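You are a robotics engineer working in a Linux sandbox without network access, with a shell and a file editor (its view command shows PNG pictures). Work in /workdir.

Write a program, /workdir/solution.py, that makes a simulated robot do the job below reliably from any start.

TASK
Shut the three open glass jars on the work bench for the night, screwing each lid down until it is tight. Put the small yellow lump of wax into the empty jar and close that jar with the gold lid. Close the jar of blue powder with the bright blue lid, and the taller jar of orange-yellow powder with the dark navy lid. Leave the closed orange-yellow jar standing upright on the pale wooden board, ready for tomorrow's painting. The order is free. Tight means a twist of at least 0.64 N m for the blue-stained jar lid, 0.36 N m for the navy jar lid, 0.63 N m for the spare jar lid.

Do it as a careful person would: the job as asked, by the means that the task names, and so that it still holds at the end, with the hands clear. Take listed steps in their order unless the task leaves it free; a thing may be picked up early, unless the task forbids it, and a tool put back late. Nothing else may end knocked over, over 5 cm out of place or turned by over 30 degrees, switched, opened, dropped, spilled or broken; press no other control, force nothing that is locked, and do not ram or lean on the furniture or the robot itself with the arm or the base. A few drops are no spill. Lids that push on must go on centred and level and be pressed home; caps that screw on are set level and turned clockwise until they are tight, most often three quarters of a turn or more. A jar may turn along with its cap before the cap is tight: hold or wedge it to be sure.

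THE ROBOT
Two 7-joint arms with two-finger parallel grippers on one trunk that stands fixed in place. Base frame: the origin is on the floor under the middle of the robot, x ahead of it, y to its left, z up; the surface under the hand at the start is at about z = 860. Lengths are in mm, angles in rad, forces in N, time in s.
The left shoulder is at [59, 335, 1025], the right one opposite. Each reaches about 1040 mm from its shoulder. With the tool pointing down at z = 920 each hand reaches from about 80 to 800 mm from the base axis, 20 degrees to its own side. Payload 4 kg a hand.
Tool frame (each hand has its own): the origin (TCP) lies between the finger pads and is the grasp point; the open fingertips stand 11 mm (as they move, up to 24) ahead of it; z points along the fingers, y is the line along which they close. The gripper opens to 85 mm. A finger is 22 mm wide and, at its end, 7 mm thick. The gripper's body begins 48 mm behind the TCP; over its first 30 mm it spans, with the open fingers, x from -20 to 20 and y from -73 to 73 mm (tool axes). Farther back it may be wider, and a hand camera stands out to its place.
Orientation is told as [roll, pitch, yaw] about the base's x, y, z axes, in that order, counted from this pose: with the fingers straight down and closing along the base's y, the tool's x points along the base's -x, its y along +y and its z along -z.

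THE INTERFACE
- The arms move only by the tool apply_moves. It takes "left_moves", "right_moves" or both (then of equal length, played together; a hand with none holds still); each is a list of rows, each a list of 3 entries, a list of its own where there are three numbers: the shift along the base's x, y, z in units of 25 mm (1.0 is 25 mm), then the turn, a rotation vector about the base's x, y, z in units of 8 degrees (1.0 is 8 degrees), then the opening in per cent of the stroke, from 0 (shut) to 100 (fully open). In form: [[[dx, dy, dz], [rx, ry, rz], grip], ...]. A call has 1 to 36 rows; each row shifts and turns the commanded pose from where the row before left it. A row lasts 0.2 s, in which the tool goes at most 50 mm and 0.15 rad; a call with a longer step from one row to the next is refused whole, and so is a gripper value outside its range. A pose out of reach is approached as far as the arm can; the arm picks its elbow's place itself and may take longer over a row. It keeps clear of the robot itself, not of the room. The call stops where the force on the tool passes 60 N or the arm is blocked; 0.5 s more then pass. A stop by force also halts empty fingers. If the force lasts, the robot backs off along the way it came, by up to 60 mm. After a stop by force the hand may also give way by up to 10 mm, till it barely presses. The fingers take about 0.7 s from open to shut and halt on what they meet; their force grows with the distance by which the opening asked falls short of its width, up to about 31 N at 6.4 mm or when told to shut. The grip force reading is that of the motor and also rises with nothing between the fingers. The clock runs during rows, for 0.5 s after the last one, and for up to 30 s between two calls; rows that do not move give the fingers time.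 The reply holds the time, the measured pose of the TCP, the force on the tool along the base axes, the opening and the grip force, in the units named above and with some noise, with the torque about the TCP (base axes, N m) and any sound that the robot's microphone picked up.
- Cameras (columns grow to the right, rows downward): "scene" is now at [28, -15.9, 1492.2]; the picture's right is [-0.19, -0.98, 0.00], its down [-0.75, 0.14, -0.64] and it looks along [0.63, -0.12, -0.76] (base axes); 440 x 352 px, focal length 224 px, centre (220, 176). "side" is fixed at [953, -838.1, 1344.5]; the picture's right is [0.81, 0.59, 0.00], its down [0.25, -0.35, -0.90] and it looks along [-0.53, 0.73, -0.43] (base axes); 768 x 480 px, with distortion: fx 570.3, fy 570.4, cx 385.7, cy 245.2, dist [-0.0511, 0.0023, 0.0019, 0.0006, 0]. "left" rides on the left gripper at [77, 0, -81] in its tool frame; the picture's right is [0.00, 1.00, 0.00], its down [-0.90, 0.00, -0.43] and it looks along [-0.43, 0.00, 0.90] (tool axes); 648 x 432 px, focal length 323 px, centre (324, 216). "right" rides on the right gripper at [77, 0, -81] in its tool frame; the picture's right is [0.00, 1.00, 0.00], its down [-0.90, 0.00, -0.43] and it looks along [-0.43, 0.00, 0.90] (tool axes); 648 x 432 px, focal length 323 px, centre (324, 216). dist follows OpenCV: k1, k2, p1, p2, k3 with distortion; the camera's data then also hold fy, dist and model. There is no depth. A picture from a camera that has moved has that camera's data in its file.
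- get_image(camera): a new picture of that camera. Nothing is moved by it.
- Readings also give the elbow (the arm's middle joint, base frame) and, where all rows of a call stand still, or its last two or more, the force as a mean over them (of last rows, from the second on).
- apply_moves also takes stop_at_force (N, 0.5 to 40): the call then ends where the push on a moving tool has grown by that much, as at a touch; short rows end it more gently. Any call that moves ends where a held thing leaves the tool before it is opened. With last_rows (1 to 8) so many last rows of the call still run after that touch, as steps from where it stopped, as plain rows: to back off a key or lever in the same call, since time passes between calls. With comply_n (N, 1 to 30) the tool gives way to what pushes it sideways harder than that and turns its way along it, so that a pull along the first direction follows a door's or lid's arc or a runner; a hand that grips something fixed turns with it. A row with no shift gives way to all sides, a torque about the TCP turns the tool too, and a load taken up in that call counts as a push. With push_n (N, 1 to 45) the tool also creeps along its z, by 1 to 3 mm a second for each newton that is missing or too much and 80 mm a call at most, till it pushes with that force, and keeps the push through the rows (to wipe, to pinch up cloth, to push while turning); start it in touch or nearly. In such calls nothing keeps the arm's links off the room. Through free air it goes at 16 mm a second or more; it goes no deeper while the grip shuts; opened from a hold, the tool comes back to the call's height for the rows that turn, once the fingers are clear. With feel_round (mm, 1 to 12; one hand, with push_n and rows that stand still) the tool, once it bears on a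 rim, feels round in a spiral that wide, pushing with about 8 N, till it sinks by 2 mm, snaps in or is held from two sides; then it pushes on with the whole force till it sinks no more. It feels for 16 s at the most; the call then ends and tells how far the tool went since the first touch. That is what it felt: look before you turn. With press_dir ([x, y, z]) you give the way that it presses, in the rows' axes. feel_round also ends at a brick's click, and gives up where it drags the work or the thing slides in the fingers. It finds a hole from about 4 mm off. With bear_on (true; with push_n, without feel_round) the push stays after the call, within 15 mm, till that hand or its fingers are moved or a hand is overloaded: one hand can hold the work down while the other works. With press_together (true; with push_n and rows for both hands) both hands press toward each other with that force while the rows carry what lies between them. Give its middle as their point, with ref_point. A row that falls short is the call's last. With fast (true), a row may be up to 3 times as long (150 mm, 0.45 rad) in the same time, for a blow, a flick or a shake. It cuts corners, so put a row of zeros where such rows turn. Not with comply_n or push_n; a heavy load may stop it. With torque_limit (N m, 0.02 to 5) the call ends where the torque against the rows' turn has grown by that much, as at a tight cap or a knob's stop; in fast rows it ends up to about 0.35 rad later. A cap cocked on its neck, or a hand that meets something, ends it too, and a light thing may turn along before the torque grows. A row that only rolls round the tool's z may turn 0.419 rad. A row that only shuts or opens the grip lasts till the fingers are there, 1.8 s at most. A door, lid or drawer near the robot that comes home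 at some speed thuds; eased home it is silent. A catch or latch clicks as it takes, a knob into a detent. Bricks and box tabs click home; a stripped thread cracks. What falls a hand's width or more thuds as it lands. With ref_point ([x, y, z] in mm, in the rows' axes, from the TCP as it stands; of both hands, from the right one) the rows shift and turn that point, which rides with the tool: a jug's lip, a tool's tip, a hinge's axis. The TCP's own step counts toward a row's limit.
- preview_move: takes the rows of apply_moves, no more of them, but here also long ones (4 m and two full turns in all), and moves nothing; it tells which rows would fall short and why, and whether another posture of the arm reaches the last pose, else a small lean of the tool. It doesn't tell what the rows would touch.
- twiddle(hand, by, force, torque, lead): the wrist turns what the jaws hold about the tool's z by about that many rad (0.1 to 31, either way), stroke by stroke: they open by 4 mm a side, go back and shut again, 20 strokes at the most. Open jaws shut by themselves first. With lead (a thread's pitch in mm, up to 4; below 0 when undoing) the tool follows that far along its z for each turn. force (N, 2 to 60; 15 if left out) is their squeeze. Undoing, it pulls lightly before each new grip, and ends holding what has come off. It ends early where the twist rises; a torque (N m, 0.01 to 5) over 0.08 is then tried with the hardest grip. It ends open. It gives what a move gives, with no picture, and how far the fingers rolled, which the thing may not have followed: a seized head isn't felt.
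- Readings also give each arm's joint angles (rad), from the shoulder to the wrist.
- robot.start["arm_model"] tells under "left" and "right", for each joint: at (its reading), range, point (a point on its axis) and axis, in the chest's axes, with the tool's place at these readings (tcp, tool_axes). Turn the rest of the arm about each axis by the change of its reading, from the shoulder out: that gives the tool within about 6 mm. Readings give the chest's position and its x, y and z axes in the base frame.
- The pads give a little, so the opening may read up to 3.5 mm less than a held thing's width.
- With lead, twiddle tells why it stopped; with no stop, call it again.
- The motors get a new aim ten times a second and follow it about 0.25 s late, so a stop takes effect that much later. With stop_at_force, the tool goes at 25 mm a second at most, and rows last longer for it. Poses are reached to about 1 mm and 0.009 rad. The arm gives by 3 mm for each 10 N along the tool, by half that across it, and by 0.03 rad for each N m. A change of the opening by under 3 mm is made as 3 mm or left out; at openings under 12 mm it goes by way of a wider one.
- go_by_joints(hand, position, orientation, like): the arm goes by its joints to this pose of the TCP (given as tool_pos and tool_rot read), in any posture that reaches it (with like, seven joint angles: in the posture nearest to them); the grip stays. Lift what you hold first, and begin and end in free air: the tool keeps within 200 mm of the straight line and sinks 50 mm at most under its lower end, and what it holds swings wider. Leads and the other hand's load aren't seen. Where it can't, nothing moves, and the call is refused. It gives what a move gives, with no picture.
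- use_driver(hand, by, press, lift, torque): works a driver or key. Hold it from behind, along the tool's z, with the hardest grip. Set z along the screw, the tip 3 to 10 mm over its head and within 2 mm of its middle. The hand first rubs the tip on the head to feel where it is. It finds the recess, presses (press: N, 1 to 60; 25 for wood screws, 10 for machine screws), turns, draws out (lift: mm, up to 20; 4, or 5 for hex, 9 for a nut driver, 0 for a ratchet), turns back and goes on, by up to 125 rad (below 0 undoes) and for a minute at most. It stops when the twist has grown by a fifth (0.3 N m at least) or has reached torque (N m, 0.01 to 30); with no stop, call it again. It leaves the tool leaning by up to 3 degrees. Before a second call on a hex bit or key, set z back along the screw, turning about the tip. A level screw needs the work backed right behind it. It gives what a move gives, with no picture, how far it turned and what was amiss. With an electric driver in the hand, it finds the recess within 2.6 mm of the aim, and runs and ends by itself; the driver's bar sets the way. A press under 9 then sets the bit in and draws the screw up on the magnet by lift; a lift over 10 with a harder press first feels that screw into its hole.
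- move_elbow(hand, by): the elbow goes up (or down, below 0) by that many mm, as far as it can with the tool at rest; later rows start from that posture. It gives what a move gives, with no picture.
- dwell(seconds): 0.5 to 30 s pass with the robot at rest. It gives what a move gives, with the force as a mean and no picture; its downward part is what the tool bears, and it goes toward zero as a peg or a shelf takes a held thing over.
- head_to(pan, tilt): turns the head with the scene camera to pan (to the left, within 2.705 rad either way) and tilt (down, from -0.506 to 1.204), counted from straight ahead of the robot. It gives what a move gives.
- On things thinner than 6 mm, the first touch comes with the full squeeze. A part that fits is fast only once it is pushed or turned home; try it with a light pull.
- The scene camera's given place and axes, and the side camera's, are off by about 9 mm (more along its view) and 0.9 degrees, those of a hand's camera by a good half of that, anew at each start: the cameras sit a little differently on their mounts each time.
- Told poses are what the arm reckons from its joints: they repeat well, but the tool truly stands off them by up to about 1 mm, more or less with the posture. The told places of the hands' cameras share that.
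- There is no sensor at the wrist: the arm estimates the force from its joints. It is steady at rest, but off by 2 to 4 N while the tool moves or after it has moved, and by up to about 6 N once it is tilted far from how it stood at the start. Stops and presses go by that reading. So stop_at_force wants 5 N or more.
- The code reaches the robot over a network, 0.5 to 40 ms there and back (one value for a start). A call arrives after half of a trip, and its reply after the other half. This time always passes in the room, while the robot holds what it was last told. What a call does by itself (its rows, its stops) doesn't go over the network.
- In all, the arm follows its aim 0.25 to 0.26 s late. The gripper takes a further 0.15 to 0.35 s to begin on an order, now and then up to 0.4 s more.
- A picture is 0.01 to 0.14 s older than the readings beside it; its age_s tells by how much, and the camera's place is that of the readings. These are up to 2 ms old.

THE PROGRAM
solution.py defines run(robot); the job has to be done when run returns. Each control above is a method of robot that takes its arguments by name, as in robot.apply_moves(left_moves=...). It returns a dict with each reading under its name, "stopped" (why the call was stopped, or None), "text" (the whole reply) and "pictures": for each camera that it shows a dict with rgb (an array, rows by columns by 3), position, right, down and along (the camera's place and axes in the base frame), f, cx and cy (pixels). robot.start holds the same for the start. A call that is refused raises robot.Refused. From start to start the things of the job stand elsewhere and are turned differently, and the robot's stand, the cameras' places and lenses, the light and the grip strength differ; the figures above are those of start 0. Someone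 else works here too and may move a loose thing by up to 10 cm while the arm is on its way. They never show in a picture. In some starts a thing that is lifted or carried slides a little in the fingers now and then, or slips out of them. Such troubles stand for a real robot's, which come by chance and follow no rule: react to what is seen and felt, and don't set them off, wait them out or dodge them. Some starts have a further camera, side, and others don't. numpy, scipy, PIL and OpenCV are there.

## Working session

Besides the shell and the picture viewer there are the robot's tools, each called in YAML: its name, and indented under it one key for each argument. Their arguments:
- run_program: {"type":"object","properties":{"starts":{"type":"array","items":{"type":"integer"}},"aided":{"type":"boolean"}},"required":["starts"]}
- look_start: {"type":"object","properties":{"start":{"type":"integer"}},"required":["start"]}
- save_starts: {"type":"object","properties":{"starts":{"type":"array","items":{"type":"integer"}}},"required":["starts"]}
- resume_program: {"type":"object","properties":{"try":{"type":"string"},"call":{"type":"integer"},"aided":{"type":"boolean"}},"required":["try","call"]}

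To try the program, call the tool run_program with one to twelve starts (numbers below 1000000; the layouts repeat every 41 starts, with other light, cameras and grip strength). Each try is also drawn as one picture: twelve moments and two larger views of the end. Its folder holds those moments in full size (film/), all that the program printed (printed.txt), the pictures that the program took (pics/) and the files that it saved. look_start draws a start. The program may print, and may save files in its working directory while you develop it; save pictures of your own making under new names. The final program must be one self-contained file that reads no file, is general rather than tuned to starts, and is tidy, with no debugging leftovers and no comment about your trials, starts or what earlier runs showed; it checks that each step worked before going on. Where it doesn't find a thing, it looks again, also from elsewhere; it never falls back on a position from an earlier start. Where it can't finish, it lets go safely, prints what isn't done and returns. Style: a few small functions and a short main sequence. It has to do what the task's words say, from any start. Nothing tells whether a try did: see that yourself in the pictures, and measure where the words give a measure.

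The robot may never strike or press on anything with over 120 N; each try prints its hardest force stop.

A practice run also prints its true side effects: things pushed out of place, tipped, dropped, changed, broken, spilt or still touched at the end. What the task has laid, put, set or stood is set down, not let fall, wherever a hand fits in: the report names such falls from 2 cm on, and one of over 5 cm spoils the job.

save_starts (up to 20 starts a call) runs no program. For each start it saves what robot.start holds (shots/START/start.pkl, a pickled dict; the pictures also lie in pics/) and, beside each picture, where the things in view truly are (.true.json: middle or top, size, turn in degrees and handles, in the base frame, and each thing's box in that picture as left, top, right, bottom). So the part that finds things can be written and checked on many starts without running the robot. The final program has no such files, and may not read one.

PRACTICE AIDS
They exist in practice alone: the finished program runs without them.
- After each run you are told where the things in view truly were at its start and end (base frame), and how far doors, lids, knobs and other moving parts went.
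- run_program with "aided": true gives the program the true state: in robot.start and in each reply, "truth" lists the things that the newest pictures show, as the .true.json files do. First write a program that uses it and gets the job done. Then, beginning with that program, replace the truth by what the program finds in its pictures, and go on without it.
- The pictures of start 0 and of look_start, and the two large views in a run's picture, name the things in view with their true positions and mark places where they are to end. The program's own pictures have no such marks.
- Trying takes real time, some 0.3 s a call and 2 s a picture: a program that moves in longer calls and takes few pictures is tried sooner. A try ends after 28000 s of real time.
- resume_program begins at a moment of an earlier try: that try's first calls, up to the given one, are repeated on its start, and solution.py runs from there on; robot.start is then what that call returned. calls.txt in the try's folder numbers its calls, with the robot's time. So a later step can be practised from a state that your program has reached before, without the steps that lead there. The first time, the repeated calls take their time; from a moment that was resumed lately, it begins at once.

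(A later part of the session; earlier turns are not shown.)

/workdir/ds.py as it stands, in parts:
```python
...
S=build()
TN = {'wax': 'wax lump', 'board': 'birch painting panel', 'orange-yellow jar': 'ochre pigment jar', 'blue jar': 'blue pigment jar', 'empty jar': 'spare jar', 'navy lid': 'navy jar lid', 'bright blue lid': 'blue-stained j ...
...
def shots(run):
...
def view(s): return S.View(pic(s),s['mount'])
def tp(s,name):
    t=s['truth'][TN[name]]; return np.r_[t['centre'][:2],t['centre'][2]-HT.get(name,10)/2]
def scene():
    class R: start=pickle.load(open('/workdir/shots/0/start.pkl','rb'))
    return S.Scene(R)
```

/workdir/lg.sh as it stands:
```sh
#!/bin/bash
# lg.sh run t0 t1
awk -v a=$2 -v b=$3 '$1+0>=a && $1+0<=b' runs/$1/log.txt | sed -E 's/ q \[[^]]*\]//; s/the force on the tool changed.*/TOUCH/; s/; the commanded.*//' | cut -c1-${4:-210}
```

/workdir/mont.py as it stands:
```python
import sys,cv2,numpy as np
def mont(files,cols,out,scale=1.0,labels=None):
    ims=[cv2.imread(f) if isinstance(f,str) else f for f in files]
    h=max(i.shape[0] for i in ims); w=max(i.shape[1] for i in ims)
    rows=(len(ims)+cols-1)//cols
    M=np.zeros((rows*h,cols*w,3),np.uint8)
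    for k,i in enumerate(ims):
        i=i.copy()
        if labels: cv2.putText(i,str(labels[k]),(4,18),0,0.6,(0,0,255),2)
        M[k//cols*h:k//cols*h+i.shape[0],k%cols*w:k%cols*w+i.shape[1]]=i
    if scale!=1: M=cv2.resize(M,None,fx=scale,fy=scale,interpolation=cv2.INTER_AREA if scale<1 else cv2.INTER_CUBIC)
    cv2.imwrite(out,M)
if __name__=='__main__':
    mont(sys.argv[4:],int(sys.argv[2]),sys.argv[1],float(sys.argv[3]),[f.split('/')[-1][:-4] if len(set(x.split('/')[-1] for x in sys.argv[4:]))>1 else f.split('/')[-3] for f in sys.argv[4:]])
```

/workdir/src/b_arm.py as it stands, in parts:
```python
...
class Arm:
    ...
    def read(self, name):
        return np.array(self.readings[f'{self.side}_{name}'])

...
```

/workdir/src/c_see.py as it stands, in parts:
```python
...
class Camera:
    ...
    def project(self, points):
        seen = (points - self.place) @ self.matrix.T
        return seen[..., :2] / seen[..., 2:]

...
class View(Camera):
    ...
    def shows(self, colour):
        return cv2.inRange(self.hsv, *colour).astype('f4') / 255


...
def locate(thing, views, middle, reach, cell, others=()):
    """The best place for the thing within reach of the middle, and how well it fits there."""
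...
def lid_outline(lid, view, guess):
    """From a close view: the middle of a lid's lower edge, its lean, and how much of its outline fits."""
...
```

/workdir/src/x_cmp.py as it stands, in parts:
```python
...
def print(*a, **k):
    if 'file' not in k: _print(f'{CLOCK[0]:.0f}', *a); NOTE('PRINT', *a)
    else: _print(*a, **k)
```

View /workdir/v/m.png

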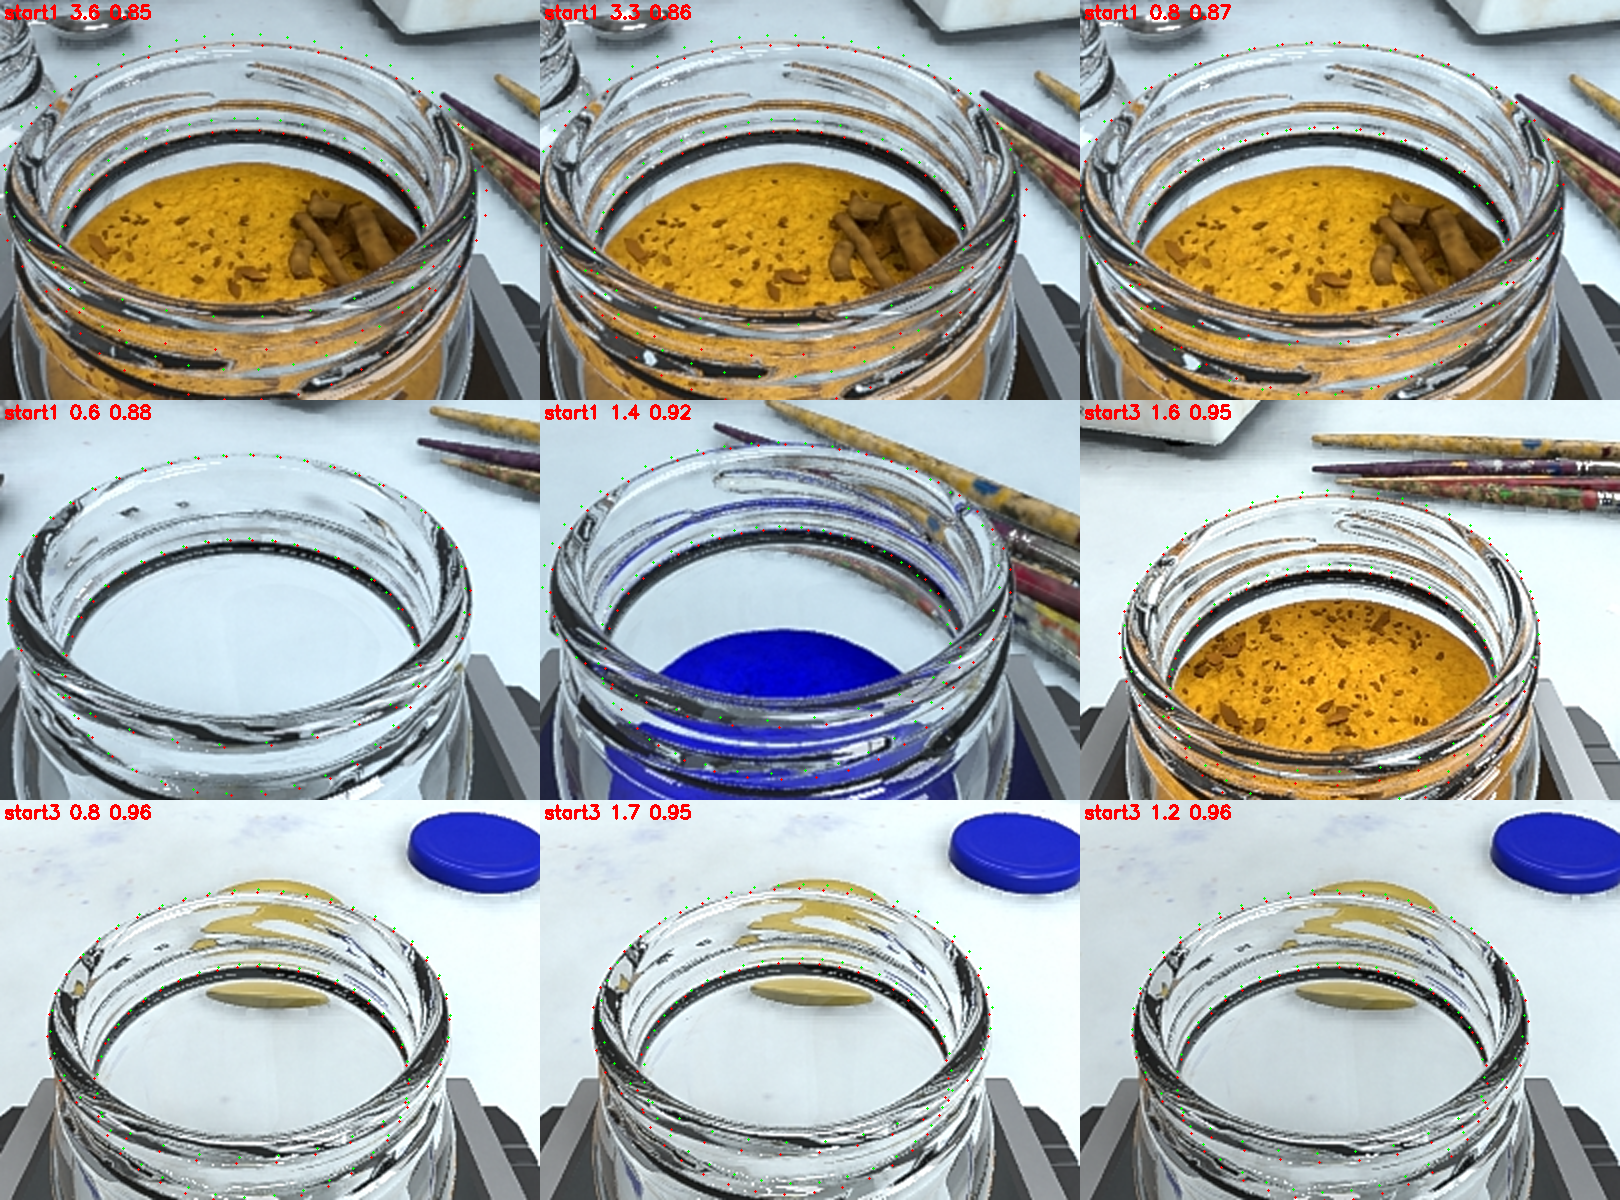

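```bash
cd /workdir && cat > m2.py <<'E'
from ds import *
for r in sys.argv[1:]:
    for s in shots(r):
        if s['tag'].startswith(('rim')):
            t=s['truth'][TN[s['tag'][4:]]]; print(r[9:],round(s['t']),s['tag'][4:9],t['centre'],t.get('tilt'),t.get('yaw'),t.get('size'),'pose',s['pose'][:3].round(1),np.degrees(s['pose'][3:]).round(1),s['gap'],(s['mount']*[1,1,1,57,57,57]).round(1))
print(t)
E
python m2.py runs/020_start{1,3,48}; ./lg.sh 020_start1 143 178 | grep -v '~'; ./lg.sh 020_start3 330 345 | grep -v '~'
```

```text
start1 151 orang [621.0, 107.0, 918.0] 0 -54.0 [67.0, 67.0, 116.0] pose [619.7 100.8 938.8] [75.3 77. ] 65.5 [ 3.1  5.7  7.6  0.2  0.  -0.7]
start1 365 orang [621.0, 107.0, 918.0] 0 -54.0 [67.0, 67.0, 116.0] pose [619.6 102.1 938.2] [75.  76.9] 65.1 [ 3.4  5.4  7.2  0.1  0.  -0.7]
start1 574 orang [621.0, 106.0, 918.0] 0 -55.0 [67.0, 67.0, 116.0] pose [620.1 102.9 938.2] [74.8 77.1] 65.1 [ 3.7  4.6  7.3  0.  -0.  -0.7]
start1 744 empty [559.0, 210.0, 903.0] 0 28.0 [67.0, 67.0, 86.0] pose [556.  208.  909.4] [37.3 77.1] 66.2 [ 3.7  4.6  7.3  0.  -0.  -0.7]
start1 868 blue  [660.0, 91.0, 903.0] 0 136.0 [67.0, 67.0, 86.0] pose [657.3  86.4 908.1] [52.6 77.2] 66.2 [ 3.7  4.6  7.3  0.  -0.  -0.7]
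start3 130 orang [685.0, 246.0, 918.0] 0 150.0 [67.0, 67.0, 116.0] pose [681.1 244.8 938.5] [15.3 76.9] 66.4 [ 2.6 -2.  -4.1 -0.3 -0.1  0.1]
start3 312 empty [460.0, 171.0, 903.0] 0 86.0 [67.0, 67.0, 86.0] pose [459.  166.1 907.7] [82.6 76.9] 66.1 [ 2.6 -2.  -4.1 -0.3 -0.1  0.1]
start3 518 empty [459.0, 172.0, 903.0] 0 87.0 [67.0, 67.0, 86.0] pose [457.8 165.3 907.8] [82.6 76.9] 66.1 [ 2.3 -1.6 -4.3 -0.2 -0.   0.1]
start3 712 empty [457.0, 172.0, 903.0] 0 87.0 [67.0, 67.0, 86.0] pose [456.6 165.7 908.7] [82.5 76.7] 66.1 [ 2.8 -2.  -4.1 -0.3 -0.1  0.1]
start3 885 blue  [659.0, 170.0, 903.0] 0 -104.0 [67.0, 67.0, 86.0] pose [654.9 167.2 907.8] [37.7 76.5] 66.9 [ 2.8 -2.  -4.1 -0.3 -0.1  0.1]
start48 273 orang [665.0, 210.0, 918.0] 0 -116.0 [67.0, 67.0, 116.0] pose [664.7 201.6 937.4] [90.1 76.8] 65.1 [ 4.9 -0.9 -5.6  0.1 -0.1  0. ]
start48 471 orang [665.0, 210.0, 918.0] 0 -117.0 [67.0, 67.0, 116.0] pose [665.4 204.4 938.5] [89.9 77.3] 65.1 [ 5.2 -2.2 -5.5 -0.  -0.1  0. ]
start48 817 empty [482.0, 89.0, 903.0] 0 25.0 [67.0, 67.0, 86.0] pose [479.6  84.  909. ] [75.1 76.8] 65.5 [ 4.7 -1.7 -5.5  0.  -0.1  0.1]
start48 978 blue  [660.0, 150.0, 903.0] 0 -6.0 [67.0, 67.0, 86.0] pose [655.4 144.6 908.1] [45.1 76.7] 65.1 [ 4.7 -1.7 -5.5  0.  -0.1  0.1]
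{'name': 'blue pigment jar', 'centre': [660.0, 150.0, 903.0], 'size': [67.0, 67.0, 86.0], 'yaw': -6.0, 'tilt': 0, 'foot_top_z': [860.0, 946.0]}
 144.2 r go_by 0 [599.4, 29.2, 1069.8] [75.0, 77.0] gap 85.1 F [1.5, 3.5, 0.3] 
 144.2   LOC spot orange-yellow jar | orange-yellow jar [621.0, 105.8, 860.0] fit 1.0 err [-0.0, -1.2, 0.0]
 145.4 r apply 3 [608.6, 61.7, 1007.9] [75.0, 77.0] gap 85.1 F [1.9, 2.1, 0.2] 
 145.4   LOC spot orange-yellow jar | orange-yellow jar [620.6, 105.1, 860.0] fit 0.97 err [-0.4, -1.9, 0.0]
 149.5 r apply 17 [618.7, 101.2, 938.3] [75.0, 77.0] gap 85.1 F [2.4, 2.1, 0.6] 
 151.4 r apply 3 [619.7, 100.8, 938.8] [75.0, 77.0] gap 65.5 F [1.3, 1.7, 0.2] 
 151.4   LOC rim orange-yellow jar | orange-yellow jar [620.4, 103.4, 860.0] fit 0.85 err [-0.6, -3.6, 0.0]
 160.2 l go_by 0 [390.2, 0.5, 1070.1] [70.0, -0.0] gap 85.1 F [-1.5, -0.8, 0.0] 
 160.2   LOC spot navy lid | navy lid [388.7, 0.6, 860.0] fit 0.95 err [-1.3, 0.6, 0.0]
 161.8 l apply 5 [388.3, -0.1, 949.1] [70.0, 0.0] gap 85.1 F [0.1, -1.5, 0.4] 
 161.8   LOC spot navy lid | navy lid [388.5, 0.2, 860.0] fit 0.96 err [-1.5, 0.2, 0.0]
 165.3 l apply 14 [388.5, 0.6, 878.8] [70.0, -0.0] gap 85.1 F [-0.7, -1.6, 1.1] 
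 166.0 l apply 1 [388.6, 0.4, 880.4] [70.0, -0.0] gap 85.1 F [-0.9, -1.4, 1.1] 
 167.8 l apply 3 [388.7, -0.3, 880.5] [70.0, -0.0] gap 63.3 F [-1.1, -1.8, 0.9] 
 168.8 l apply 2 [388.3, -0.1, 905.7] [70.0, -0.0] gap 63.3 F [-1.4, -0.7, -0.5] 
 171.0 l apply 8 [484.3, 97.3, 1015.7] [73.0, 0.0] gap 63.3 F [-1.5, -1.1, -0.6] 
 172.9 l apply 7 [620.4, 103.7, 1015.3] [75.0, -0.0] gap 63.3 F [-0.8, 0.4, 0.4] 
 173.6 l apply 1 [620.3, 103.5, 1011.0] [75.0, 0.0] gap 63.3 F [-1.3, -0.4, 1.1] 
 173.6   LID navy lid vs seat [0.2, 0.7, 17.8] lean [-0.9, -0.1] agree 0.97 err [0.6, 0.1, -1.9] (30.0, -54.0, [620.0, 104.0, 996.0], 0, [621.0, 107.0, 918.0])
 174.8 l apply 3 [619.1, 103.2, 1002.4] [75.0, 0.0] gap 63.3 F [-1.1, 0.1, 0.2] 
 174.8   LID navy lid vs seat [-0.8, 0.4, 8.8] lean [-0.7, -0.0] agree 0.95 err [0.6, -0.2, -1.9] (30.0, -54.0, [619.0, 104.0, 987.0], 0, [621.0, 107.0, 918.0])
 176.0 l apply 3 [620.2, 102.3, 1002.4] [75.0, 0.0] gap 63.3 F [-0.8, 0.5, -0.6] 
 176.0   LID navy lid vs seat [0.2, -0.5, 9.1] lean [-0.8, -0.1] agree 0.97 err [0.6, -0.1, -1.6] (30.0, -54.0, [620.0, 103.0, 987.0], 0, [621.0, 107.0, 918.0])
 331.1 l apply 5 [459.5, 170.4, 985.6] [82.0, 0.0] gap 61.9 F [1.3, 0.1, -0.2] 
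 331.8 l apply 1 [460.1, 170.6, 980.5] [82.0, -0.0] gap 61.9 F [1.3, -0.3, 0.2] 
 331.8   LID gold lid vs seat [1.1, 2.2, 18.9] lean [-0.4, -0.2] agree 0.98 err [-0.2, 0.5, -0.8] (174.0, 86.0, [461.0, 172.0, 966.0], 1, [460.0, 171.0, 903.0])
 333.0 l apply 3 [458.7, 168.5, 970.5] [82.0, -0.0] gap 61.9 F [0.7, 0.1, -0.4] 
 333.0   LID gold lid vs seat [-0.4, -0.1, 8.7] lean [-0.4, -0.3] agree 1.0 err [0.2, 0.2, -1.0] (174.0, 86.0, [459.0, 170.0, 956.0], 1, [460.0, 171.0, 903.0])
 335.3 l apply 10 [458.6, 167.8, 963.5] [82.0, -0.0] gap 61.9 F [0.1, -0.4, 1.1] stopped in row 8 (left hand): TOUCH
 335.3   LID gold lid vs seat [-0.2, -0.4, 2.1] lean [6.1, -1.4] agree 1.0 err [0.4, 0.9, -0.6] (174.0, 86.0, [459.0, 169.0, 949.0], 6, [460.0, 171.0, 903.0])
 340.9 l apply 25 [459.3, 167.9, 963.1] [82.0, -0.0] gap 61.9 F [-0.4, 0.5, 4.3] 
 340.9   LID gold lid vs seat [0.4, -0.2, 1.4] lean [5.2, -1.1] agree 0.97 err [0.0, 1.1, -1.3] (174.0, 86.0, [460.0, 169.0, 949.0], 5, [460.0, 171.0, 903.0])
 341.8 l apply 2 [458.9, 168.2, 974.8] [82.0, -0.0] gap 61.9 F [1.0, -0.1, -0.5] 
 341.8   LID gold lid vs seat [0.2, 0.1, 13.2] lean [5.4, -1.1] agree 1.0 err [-0.2, 1.4, -0.5] (174.0, 86.0, [460.0, 169.0, 960.0], 5, [459.0, 171.0, 903.0])
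 343.0 l apply 3 [459.1, 169.5, 970.7] [82.0, -6.0] gap 61.9 F [0.4, 0.1, 0.9] 
 343.0   LID gold lid vs seat [-0.1, -0.6, 9.1] lean [-0.2, 0.0] agree 0.97 err [-0.5, 0.7, -0.6] (174.0, 86.0, [460.0, 169.0, 956.0], 0, [460.0, 171.0, 903.0])
```

```bash
cd /workdir && cat > el.py <<'E'
from ds import *
import re
sc=scene(); T={t.name:t for t in sc.loose}; O=[]
for r in sys.argv[1:]:
  A=shots(r); log=open(r+'/log.txt').read().split('\n')
  LP=[(float(l.split()[0]),eval(re.search(r'\[.*?\]',l).group()),float(re.search(r'gap (\S+)',l).group(1))) for l in log if l[7:9]=='l ']
  for i,s in enumerate(A):
    if s['tag'].startswith('rim'):
        jar=T[s['tag'][4:]]; jar.capped=False; p=tp(s,jar.name); p[2]=860; v=view(s); h=s['pose'][3]; M=np.array([[np.cos(h),np.sin(h)],[-np.sin(h),np.cos(h)]])
        res=[]
        for dz in np.arange(-5,4,.5):
            q,b=S.locate(jar,[v],p+[0,0,dz],9,.4); res.append([b,*(M@(q-p)[:2]),dz])
        res=np.array(res); k=res[:,0].argmax(); r0=res[10]
        L=[]
        for t in A[i+1:]:
            if t['tag'].startswith('lid'): L.append(t)
            elif L: break
        if not L: continue
        t=L[0]; th=jar.lid; pl=tp(t,th.name); v2=view(t); q,l,a=S.lid_outline(th,v2,pl+[1,1,1]); e=q-pl
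        zt=[x for x in LP if x[0]<=t['t']+.06][-1][1][2]; z0=[x for x in LP if x[0]<t['t'] and x[1][2]<885 and x[2]<70][-1][1][2]
        zk=860+zt-z0; b=q[2]-zk; ray=(q-v2.place); qk=q-ray/ray[2]*b; ek=M@(qk-pl)[:2]; ef=M@e[:2]
        O.append([ef[0]-r0[1],ek[0]-r0[1],ef[0]-res[k,1],ef[1]-r0[2],b,res[k,3],zk-pl[2]])
        print(r[5:],jar.name[:5],'free-fixed %.1f | known-fixed %.1f | free-free %.1f | lat %.1f | b_lid %.1f b_rim %.1f | zk err %.1f'%tuple(O[-1]))
O=np.array(O); print(O.mean(0).round(2),O.std(0).round(2))
E
python el.py runs/019_start{0,7,13,16} runs/020_start{1,2,3,48}
```

```text
019_start0 orang free-fixed 0.8 | known-fixed 1.7 | free-free -3.6 | lat -0.4 | b_lid 0.6 b_rim -2.5 | zk err -0.1
019_start0 blue  free-fixed 0.4 | known-fixed 0.8 | free-free 2.1 | lat 0.1 | b_lid 0.3 b_rim 1.0 | zk err -0.7
019_start7 orang free-fixed 1.3 | known-fixed 0.9 | free-free -0.3 | lat 0.3 | b_lid -0.3 b_rim -1.0 | zk err 0.0
019_start13 orang free-fixed 0.8 | known-fixed 7.0 | free-free 0.2 | lat 0.1 | b_lid 4.8 b_rim -0.5 | zk err -6.1
019_start13 blue  free-fixed 0.3 | known-fixed 0.0 | free-free -3.7 | lat 0.7 | b_lid -0.2 b_rim -3.5 | zk err -0.5
019_start16 orang free-fixed 0.5 | known-fixed 0.3 | free-free -2.3 | lat 0.4 | b_lid -0.1 b_rim -1.5 | zk err -0.5
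019_start16 empty free-fixed 0.7 | known-fixed 1.0 | free-free 1.5 | lat 1.0 | b_lid 0.2 b_rim 0.5 | zk err -0.1
019_start16 blue  free-fixed 0.1 | known-fixed -1.1 | free-free 3.0 | lat -0.2 | b_lid -0.8 b_rim 1.5 | zk err 0.1
020_start1 orang free-fixed 4.0 | known-fixed 1.3 | free-free 0.3 | lat -0.1 | b_lid -1.4 b_rim -2.0 | zk err -0.5
020_start1 orang free-fixed 3.6 | known-fixed 2.3 | free-free 0.1 | lat 0.7 | b_lid -0.7 b_rim -1.0 | zk err -0.4
020_start1 orang free-fixed -0.3 | known-fixed 0.1 | free-free -0.7 | lat -0.6 | b_lid 0.2 b_rim -1.0 | zk err -0.1
020_start1 empty free-fixed 1.2 | known-fixed 2.2 | free-free 1.8 | lat -0.4 | b_lid 0.5 b_rim 0.5 | zk err -0.3
020_start1 blue  free-fixed 0.9 | known-fixed 0.3 | free-free -2.6 | lat -0.1 | b_lid -0.3 b_rim -2.0 | zk err -0.4
020_start2 orang free-fixed 1.7 | known-fixed 0.7 | free-free -1.0 | lat 0.4 | b_lid -0.6 b_rim -2.0 | zk err 0.5
020_start2 empty free-fixed 1.5 | known-fixed 0.4 | free-free 1.5 | lat -0.4 | b_lid -0.7 b_rim 0.0 | zk err 0.3
020_start2 blue  free-fixed 1.1 | known-fixed 1.1 | free-free -1.1 | lat -0.1 | b_lid -0.0 b_rim -1.5 | zk err 0.1
020_start3 orang free-fixed 2.4 | known-fixed 1.4 | free-free -0.5 | lat 0.4 | b_lid -0.7 b_rim -2.0 | zk err -0.4
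020_start3 empty free-fixed 1.2 | known-fixed 0.2 | free-free 1.2 | lat 0.0 | b_lid -0.6 b_rim 0.0 | zk err -0.2
020_start3 empty free-fixed 2.1 | known-fixed 0.9 | free-free 2.1 | lat -0.4 | b_lid -0.7 b_rim 0.0 | zk err 0.4
020_start3 empty free-fixed 1.8 | known-fixed 1.2 | free-free 1.8 | lat 0.8 | b_lid -0.4 b_rim 0.0 | zk err -0.2
020_start3 blue  free-fixed 0.7 | known-fixed -0.3 | free-free -1.8 | lat -0.1 | b_lid -0.6 b_rim -1.5 | zk err 0.1
020_start48 orang free-fixed 3.9 | known-fixed 0.9 | free-free 0.6 | lat -0.3 | b_lid -2.0 b_rim -2.0 | zk err -0.2
020_start48 orang free-fixed 2.6 | known-fixed -0.4 | free-free 1.1 | lat 0.4 | b_lid -2.1 b_rim -1.0 | zk err 0.9
020_start48 empty free-fixed 1.7 | known-fixed 1.0 | free-free 2.3 | lat -0.2 | b_lid -0.5 b_rim 0.5 | zk err -0.4
020_start48 blue  free-fixed 1.1 | known-fixed 10.5 | free-free -2.1 | lat 0.1 | b_lid 5.2 b_rim -2.0 | zk err -5.8
[ 1.44  1.37 -0.02  0.08 -0.05 -0.92 -0.58] [1.1  2.36 1.86 0.42 1.63 1.21 1.62]
```

```bash
cd /workdir && ./lg.sh 020_start48 985 1050 170 | grep -v "apply 3 .*gap 6[12].* F.*\] $" | head -60;  ./lg.sh 019_start13 100 150 170 | grep -A12 "l go_by" | head -24
```

```text
 987.4 l apply 15 [527.6, 301.3, 878.8] [10.0, -0.0] gap 84.6 F [0.8, -1.2, 1.1] 
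 988.2 l apply 1 [527.4, 300.5, 880.2] [10.0, 0.0] gap 85.0 F [0.4, -1.5, 1.0] 
 991.4 l apply 2 [527.1, 300.5, 904.7] [10.0, 0.0] gap 61.2 F [1.8, -2.3, -1.0] 
 991.4    ~ blue-stained jar lid [530.0, 301.0, 865.0] -> [530.0, 301.0, 890.0] -91.0 0
 992.7 l apply 4 [547.5, 277.6, 986.2] [15.0, 0.0] gap 61.2 F [0.2, -1.3, -0.7] 
 992.7    ~ blue-stained jar lid [530.0, 301.0, 890.0] -> [550.0, 278.0, 972.0] -85.0 0
 995.0 l apply 8 [660.1, 147.9, 985.3] [45.0, -0.0] gap 60.5 F [-0.3, -0.8, 1.6] 
 995.0    ~ blue-stained jar lid [550.0, 278.0, 972.0] -> [661.0, 149.0, 976.0] -58.0 2
 995.7 l apply 1 [659.8, 147.8, 981.0] [45.0, 0.0] gap 60.5 F [0.5, -0.3, 2.5] 
 995.7    ~ blue-stained jar lid [661.0, 149.0, 976.0] -> [661.0, 149.0, 972.0] -57.0 2
 995.7   LID bright blue lid vs seat [1.7, -0.1, 25.1] lean [-1.6, 1.3] agree 0.95 err [0.0, -0.9, -0.6] (51.0, -6.0, [661.0, 149.0, 972.0], 2, [660.0, 149.0, 903.0])
 997.0 l apply 3 [657.3, 148.2, 964.7] [45.0, 0.0] gap 60.5 F [-1.3, -1.7, 0.3] 
 997.0    ~ blue-stained jar lid [661.0, 149.0, 972.0] -> [659.0, 150.0, 959.0] -57.0 2
 997.0   LID bright blue lid vs seat [-0.3, 0.6, 11.8] lean [-1.5, 1.3] agree 0.98 err [-0.0, -1.1, -0.9] (51.0, -6.0, [659.0, 150.0, 959.0], 2, [660.0, 149.0, 903.0])
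 998.3 l apply 3 [657.7, 147.6, 962.6] [45.0, 0.0] gap 60.5 F [-0.9, -0.8, 1.0] 
 998.3   LID bright blue lid vs seat [-0.1, -0.1, 9.5] lean [-1.8, 1.3] agree 0.93 err [0.2, -0.8, -1.2] (51.0, -6.0, [659.0, 149.0, 957.0], 2, [660.0, 149.0, 903.0])
1001.2 l apply 10 [658.2, 148.3, 951.9] [45.0, 1.0] gap 60.5 F [0.9, -0.1, 1.0] stopped in row 10 (left hand): TOUCH
1001.2    ~ blue-stained jar lid [659.0, 149.0, 957.0] -> [660.0, 150.0, 946.0] -57.0 0
1001.2   LID bright blue lid vs seat [0.6, 0.7, -1.4] lean [0.0, -0.1] agree 0.97 err [-0.1, -1.0, -1.1] (51.0, -6.0, [660.0, 150.0, 946.0], 0, [660.0, 150.0, 903.0])
1004.0 l apply 10 [657.8, 149.3, 950.3] [-0.0, 0.0] gap 60.5 F [-2.5, 0.9, 5.8] 
1006.0 l apply 3 [657.8, 149.4, 950.3] [-0.0, 0.0] gap 74.9 F [-0.3, -1.0, 1.7] 
1009.8 l apply 16 [657.9, 147.2, 952.0] [91.0, -0.0] gap 74.9 F [-0.2, -0.9, 1.8] 
1010.5 l apply 1 [657.2, 149.6, 952.2] [91.0, 0.0] gap 74.9 F [-0.7, -1.3, 1.1] 
1010.5   TW -0.18 (97.0, -6.0, [660.0, 150.0, 945.0], 0, [660.0, 150.0, 903.0])
1015.5 l apply 11 [658.3, 149.8, 952.4] [61.0, 0.0] gap 62.0 F [1.3, -0.5, 3.2] stopped in row 11 (left hand): the torque grew by the amount asked
1016.6   TW 0.26 (127.0, -7.0, [659.0, 150.0, 944.0], 0, [659.0, 150.0, 903.0])
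1017.8   TW 0.34 (129.0, -7.0, [659.0, 150.0, 944.0], 0, [659.0, 150.0, 903.0])
1018.9   TW 0.33 (131.0, -7.0, [659.0, 150.0, 944.0], 0, [659.0, 150.0, 903.0])
1020.1   TW 0.44 (134.0, -7.0, [659.0, 150.0, 944.0], 0, [659.0, 150.0, 903.0])
1021.2   TW 0.4 (135.0, -7.0, [659.0, 150.0, 944.0], 0, [659.0, 150.0, 903.0])
1022.3   TW 0.36 (135.0, -7.0, [659.0, 150.0, 944.0], 0, [659.0, 150.0, 903.0])
1023.5   TW 0.25 (135.0, -7.0, [659.0, 150.0, 944.0], 0, [659.0, 150.0, 903.0])
1024.6   TW -0.04 (135.0, -7.0, [659.0, 150.0, 944.0], 0, [659.0, 150.0, 903.0])
1025.8   TW 0.36 (136.0, -7.0, [659.0, 150.0, 944.0], 0, [659.0, 150.0, 903.0])
1026.9   TW 0.38 (136.0, -8.0, [659.0, 150.0, 943.0], 0, [659.0, 150.0, 903.0])
1028.0 l apply 3 [658.7, 150.0, 952.0] [37.0, 0.0] gap 60.8 F [1.7, -4.1, 2.1] 
1028.0   TW 0.48 (137.0, -8.0, [659.0, 150.0, 943.0], 0, [659.0, 150.0, 903.0])
1029.2 l apply 3 [658.8, 150.0, 951.9] [34.0, 0.0] gap 60.8 F [1.9, -4.7, 1.6] 
1029.2   TW 0.34 (140.0, -8.0, [659.0, 150.0, 943.0], 0, [659.0, 150.0, 903.0])
1030.3 l apply 3 [658.9, 149.9, 952.1] [32.0, 0.0] gap 60.8 F [2.0, -3.3, 1.7] 
1030.3   TW 0.49 (141.0, -8.0, [659.0, 150.0, 943.0], 0, [659.0, 150.0, 903.0])
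1031.5 l apply 3 [658.4, 149.6, 952.1] [30.0, -0.0] gap 60.8 F [2.3, -4.2, 1.7] 
1031.5   TW 0.66 (142.0, -8.0, [659.0, 150.0, 943.0], 0, [659.0, 150.0, 903.0])
1032.6 l apply 3 [658.3, 149.4, 951.8] [28.0, -0.0] gap 60.8 F [1.1, -4.6, 3.4] 
1032.6   TW 0.64 (142.0, -9.0, [659.0, 149.0, 943.0], 0, [659.0, 149.0, 903.0])
1033.7   TW 0.93 (141.0, -10.0, [659.0, 149.0, 943.0], 0, [659.0, 149.0, 903.0])
1035.3 l apply 3 [658.1, 150.2, 952.5] [24.0, -0.0] gap 85.0 F [0.4, -2.4, 2.5] 
1036.2 l apply 2 [658.6, 149.6, 987.1] [24.0, 0.0] gap 84.6 F [0.9, -0.7, 0.7] 
1036.2   LID bright blue lid vs seat [-1.6, 0.8, -3.9] lean [-0.2, 0.2] agree 0.98 err [-0.3, -0.9, -0.6] (141.0, -8.0, [658.0, 150.0, 943.0], 0, [658.0, 150.0, 903.0])
1037.6 l apply 3 [652.8, 151.4, 1056.8] [24.0, -0.0] gap 85.0 F [-0.3, -2.0, 1.8] 
1038.5 l apply 1 [645.6, 153.9, 1070.7] [24.0, 0.0] gap 85.0 F [1.5, -0.2, 1.8] 
1043.2 l go_by 0 [369.4, 400.4, 1199.7] [-10.0, 28.0] gap 85.0 F [1.7, 0.3, 2.7] 
1044.8 r apply 3 [653.8, 145.1, 907.9] [44.0, 76.0] gap 84.6 F [0.9, 0.3, 0.4] 
1045.9 r apply 3 [624.3, 116.5, 978.5] [44.0, 76.0] gap 85.0 F [0.8, 2.2, 0.5] 
1047.2 r apply 4 [585.2, 77.9, 1069.4] [44.0, 76.0] gap 84.6 F [0.8, 1.2, -0.3] 
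1047.2   LOC spot blue jar capped | blue jar [657.0, 148.0, 860.0] fit 0.92 err [-1.0, -2.0, 0.0]
 126.2 l go_by 0 [489.8, -50.4, 1070.3] [-140.0, -0.0] gap 85.2 F [0.3, 0.7, -1.1] 
 127.7 l apply 5 [489.9, -49.6, 949.5] [-140.0, 0.0] gap 85.2 F [0.4, 0.4, 0.6] 
 131.3 l apply 15 [490.4, -49.8, 878.2] [-140.0, 0.0] gap 85.2 F [-0.7, -0.4, 0.5] 
 132.0 l apply 1 [489.2, -49.5, 879.5] [-140.0, -0.0] gap 85.2 F [-0.7, -0.2, 0.2] 
 134.3 l apply 3 [489.3, -49.6, 879.4] [-140.0, -0.0] gap 62.4 F [-0.8, -0.4, 0.3] 
 136.3 l apply 7 [489.6, -49.4, 1016.6] [-140.0, 0.0] gap 62.4 F [0.4, -1.3, -1.7] 
 136.3    ~ navy jar lid [489.0, -50.0, 865.0] -> [489.0, -49.0, 1002.0] -90.0 0
 141.1 l apply 21 [437.3, 120.7, 1016.6] [-25.0, -0.0] gap 62.4 F [0.8, -1.4, -0.7] 
 141.1    ~ navy jar lid [489.0, -49.0, 1002.0] -> [436.0, 120.0, 1002.0] 25.0 0
 145.8 l apply 21 [613.3, 95.6, 1015.9] [90.0, -0.0] gap 62.4 F [-0.1, -0.9, -0.5] 
 145.8    ~ navy jar lid [436.0, 120.0, 1002.0] -> [613.0, 94.0, 1001.0] 141.0 0
 146.7 l apply 1 [614.1, 94.8, 1011.7] [90.0, 0.0] gap 62.4 F [1.0, -0.5, -0.1] 
 146.7    ~ navy jar lid [613.0, 94.0, 1001.0] -> [614.0, 93.0, 997.0] 141.0 0
```

```bash
cd /workdir && cat > tw.py <<'E'
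import sys,re
for r in sys.argv[1:]:
    o=[];last=None
    for l in open(r+'/log.txt'):
        m=re.search(r'TW (\S+) (?:\((\S+), (\S+), \[.*?, (\S+)\])?',l)
        g=re.search(r' l apply (\d+) \[.*?\] \[(\S+), .*gap (\S+)',l)
        if g: last=g
        if m:
            if not o: s=float(m.group(1)); a0=float(m.group(2) or 0); j0=float(m.group(3) or 0); h0=float(last.group(2)); o=[f'{r[5:]} t{l.split()[0]} slack {s}:']
            else: o.append(f"{float(m.group(1))-s:.2f}"+(f"@{(float(m.group(2))-a0)%360:.0f}" if m.group(2) else '')); je=float(m.group(3) or 0); gp=last.group(3); h=float(last.group(2))
        elif o and (('LID' in l) or (g and float(g.group(3))>70)): print(*o,f'| hand {h0-h:.0f} jar {je-j0:.0f} gap {gp}'); o=[]
E
python tw.py runs/020_*; grep -h "hover\|spot board\|spot wax" runs/020_*/log.txt | cut -c1-120
```

```text
020_start1 t611.3 slack 0.1: 0.29@33 0.44@35 0.40@37 0.45@39 0.35@41 0.49@44 0.50@44 0.40@44 0.30@44 0.10@44 0.27@44 0.38@44 0.61@44 0.66@44 | hand 62 jar -2 gap 62.5
020_start1 t776.5 slack 0.16: 0.66@31 0.63@31 0.58@31 0.52@32 0.45@32 0.33@32 0.51@31 0.64@33 0.68@35 0.73@37 0.71@39 0.77@41 0.73@43 0.82@45 | hand 62 jar -1 gap 60.3
020_start1 t905.4 slack 0.08: 0.32@25 0.32@27 0.46@29 0.56@31 0.61@33 0.70@35 0.71@37 0.42@38 0.54@37 0.74@38 0.78@40 0.86@43 | hand 50 jar -8 gap 60.7
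020_start2 t309.8 slack 0.06: 0.24@33 0.38@35 0.40@37 0.32@39 0.10@42 0.32@44 0.74@45 1.20@45 | hand 47 jar -2 gap 63.3
020_start2 t517.8 slack -0.04: 0.32@25 0.42@28 0.35@30 0.38@32 0.54@34 0.54@35 0.66@37 0.66@40 0.74@42 0.74@44 0.82@44 0.72@44 | hand 51 jar -7 gap 60.5
020_start2 t652.1 slack -0.02: 0.19@23 0.24@25 0.24@28 0.32@30 0.43@32 0.49@34 0.52@36 0.54@39 0.68@41 0.54@43 0.55@44 0.72@44 0.58@45 0.42@45 0.22@44 0.54@44 0.86@45 1.25@44 | hand 62 jar -3 gap 60.5
020_start3 t172.2 slack -0.11: 0.22@32 0.25@34 0.15@36 0.26@39 0.45@41 0.41@43 0.51@44 0.73@44 | hand 49 jar -3 gap 63.3
020_start3 t776.5 slack -0.34: 0.32@25 0.33@27 0.50@29 0.49@31 0.54@33 0.42@33 0.37@34 0.59@35 0.66@38 0.80@40 0.70@42 0.62@43 0.73@44 0.89@44 | hand 55 jar -5 gap 60.5
020_start3 t916.0 slack -0.2: 0.30@21 0.27@24 0.33@26 0.52@28 0.55@30 0.58@32 0.66@34 0.64@37 0.76@39 0.80@40 0.78@42 0.94@45 | hand 46 jar -2 gap 61.6
020_start48 t533.5 slack -0.04: 0.33@32 0.26@34 0.26@37 0.19@39 0.22@41 0.30@43 0.50@43 0.48@43 0.44@44 0.40@44 0.24@43 0.59@44 0.88@43 | hand 60 jar -2 gap 62.4
020_start48 t856.4 slack -0.14: 0.40@30 0.46@32 0.48@34 0.58@36 0.58@38 0.65@40 0.66@43 0.73@44 0.71@44 0.66@44 0.55@44 0.50@44 0.68@44 0.64@44 0.74@44 0.83@44 1.00@44 | hand 68 jar -4 gap 60.5
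020_start48 t1010.5 slack -0.18: 0.44@30 0.52@32 0.51@34 0.62@37 0.58@38 0.54@38 0.43@38 0.14@38 0.54@39 0.56@39 0.66@40 0.52@43 0.67@44 0.84@45 0.82@45 1.11@44 | hand 65 jar -4 gap 61.2
 654.5   LOC spot board | board [755.7, -323.7, 860.0] fit 0.77 err [6.7, -0.7, 0.0]
 673.1   LOC hover board | board [784.3, -321.0, 860.0] fit 0.17 err [35.3, 2.0, 0.0]
 682.9   LOC spot board | board [747.1, -325.6, 860.0] fit 0.48 err [-1.9, -2.6, 0.0]
 690.9   LOC spot wax | wax [260.2, 56.1, 860.0] fit 0.88 err [0.2, 2.1, 0.0]
 692.4   LOC spot wax | wax [260.7, 55.7, 860.0] fit 0.91 err [0.7, 1.7, 0.0]
 724.7   LOC spot wax | wax [548.1, 212.3, 866.0] fit 0.8 err [2.1, 3.3, 1.0]
 983.2   LOC spot board | board [738.6, -325.0, 860.0] fit 0.53 err [-10.4, -2.0, 0.0]
 342.2   LOC spot board | board [542.1, -321.4, 860.0] fit 0.42 err [-2.9, -6.4, 0.0]
 365.0   LOC hover board | board [608.6, -266.9, 860.0] fit 0.04 err [63.6, 48.1, 0.0]
 379.8   LOC spot board | board [539.6, -320.1, 860.0] fit 0.39 err [-5.4, -5.1, 0.0]
 422.3   LOC spot wax | wax [549.6, -132.2, 860.0] fit 0.83 err [1.6, 1.8, 0.0]
 423.9   LOC spot wax | wax [549.1, -131.7, 860.0] fit 0.88 err [1.1, 2.3, 0.0]
 456.0   LOC spot wax | wax [630.8, 155.0, 866.0] fit 0.52 err [1.8, 3.0, 1.0]
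 729.4   LOC spot board | board [540.1, -320.1, 860.0] fit 0.4 err [-4.9, -5.1, 0.0]
 202.2   LOC spot board | board [816.6, -297.3, 860.0] fit 0.77 err [5.6, -0.3, 0.0]
 223.2   LOC hover board | board [903.1, -319.8, 860.0] fit 0.04 err [92.1, -22.8, 0.0]
 232.1   LOC spot board | board [808.0, -298.0, 860.0] fit 0.48 err [-3.0, -1.0, 0.0]
 257.5   LOC spot wax | wax [570.7, 107.6, 860.0] fit 0.83 err [0.7, -0.4, 0.0]
 258.9   LOC spot wax | wax [571.2, 107.5, 860.0] fit 0.89 err [1.2, -0.5, 0.0]
 289.7   LOC spot wax | wax [459.1, 170.9, 866.0] fit 0.72 err [1.1, 0.9, -1.0]
 982.6   LOC spot board | board [799.9, -299.1, 860.0] fit 0.52 err [-11.1, -2.1, 0.0]
 576.5   LOC spot board | board [752.3, -300.0, 860.0] fit 0.77 err [-2.7, -1.0, 0.0]
 704.0   LOC spot board | board [751.3, -300.3, 860.0] fit 0.77 err [-3.7, -1.3, 0.0]
 722.4   LOC hover board | board [795.4, -298.4, 860.0] fit 0.29 err [40.4, 0.6, 0.0]
 732.4   LOC spot board | board [742.7, -301.3, 860.0] fit 0.44 err [-12.3, -2.3, 0.0]
 764.4   LOC spot wax | wax [612.4, -226.5, 860.0] fit 0.8 err [-0.6, -1.5, 0.0]
 765.9   LOC spot wax | wax [612.7, -226.1, 860.0] fit 0.86 err [-0.3, -1.1, 0.0]
 798.3   LOC spot wax | wax [483.0, 79.9, 866.0] fit 0.83 err [0.0, -1.1, 1.0]
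1094.2   LOC spot board | board [736.1, -300.8, 860.0] fit 0.46 err [-18.9, -1.8, 0.0]
```

```bash
cd /workdir && cat > m1.py <<'E'
from ds import *
F=[];Lb=[]
for r in sys.argv[1:]:
    L=[s for s in shots(r) if 'board' in s['tag']]
    k=[i for i,s in enumerate(L) if 'hover' in s['tag']][0]
    for s in L[k-1:k+2]:
        im=cv2.imread(s['file']); v=view(s); m=v.shows(S.WOOD)>0; im[m&(np.indices(m.shape).sum(0)%4==0)]=(0,0,255); F.append(im); Lb.append(r[9:]+s['tag'])
    s=L[k-1]; v=view(s); p=tp(s,'board')+[0,0,18]; px=v.project(p+np.random.default_rng(0).uniform(-40,40,(400,3))*[1,1,0]).astype(int); print(r,np.percentile(v.hsv[px[:,1],px[:,0]],[5,50,95],axis=0).round(2).T.tolist())
mont(F,3,'v/m.png',.75,Lb)
E
python m1.py runs/020_start{1,2,3,48}
```

```text
runs/020_start1 [[29.06, 31.04, 31.66], [0.25, 0.27, 0.31], [1.11, 1.18, 1.2]]
runs/020_start2 [[30.6, 42.99, 54.48], [0.18, 0.23, 0.32], [1.04, 1.04, 1.05]]
runs/020_start3 [[29.22, 31.26, 33.61], [0.24, 0.27, 0.31], [1.1, 1.17, 1.18]]
runs/020_start48 [[29.88, 31.59, 32.47], [0.24, 0.26, 0.31], [1.09, 1.16, 1.19]]
```

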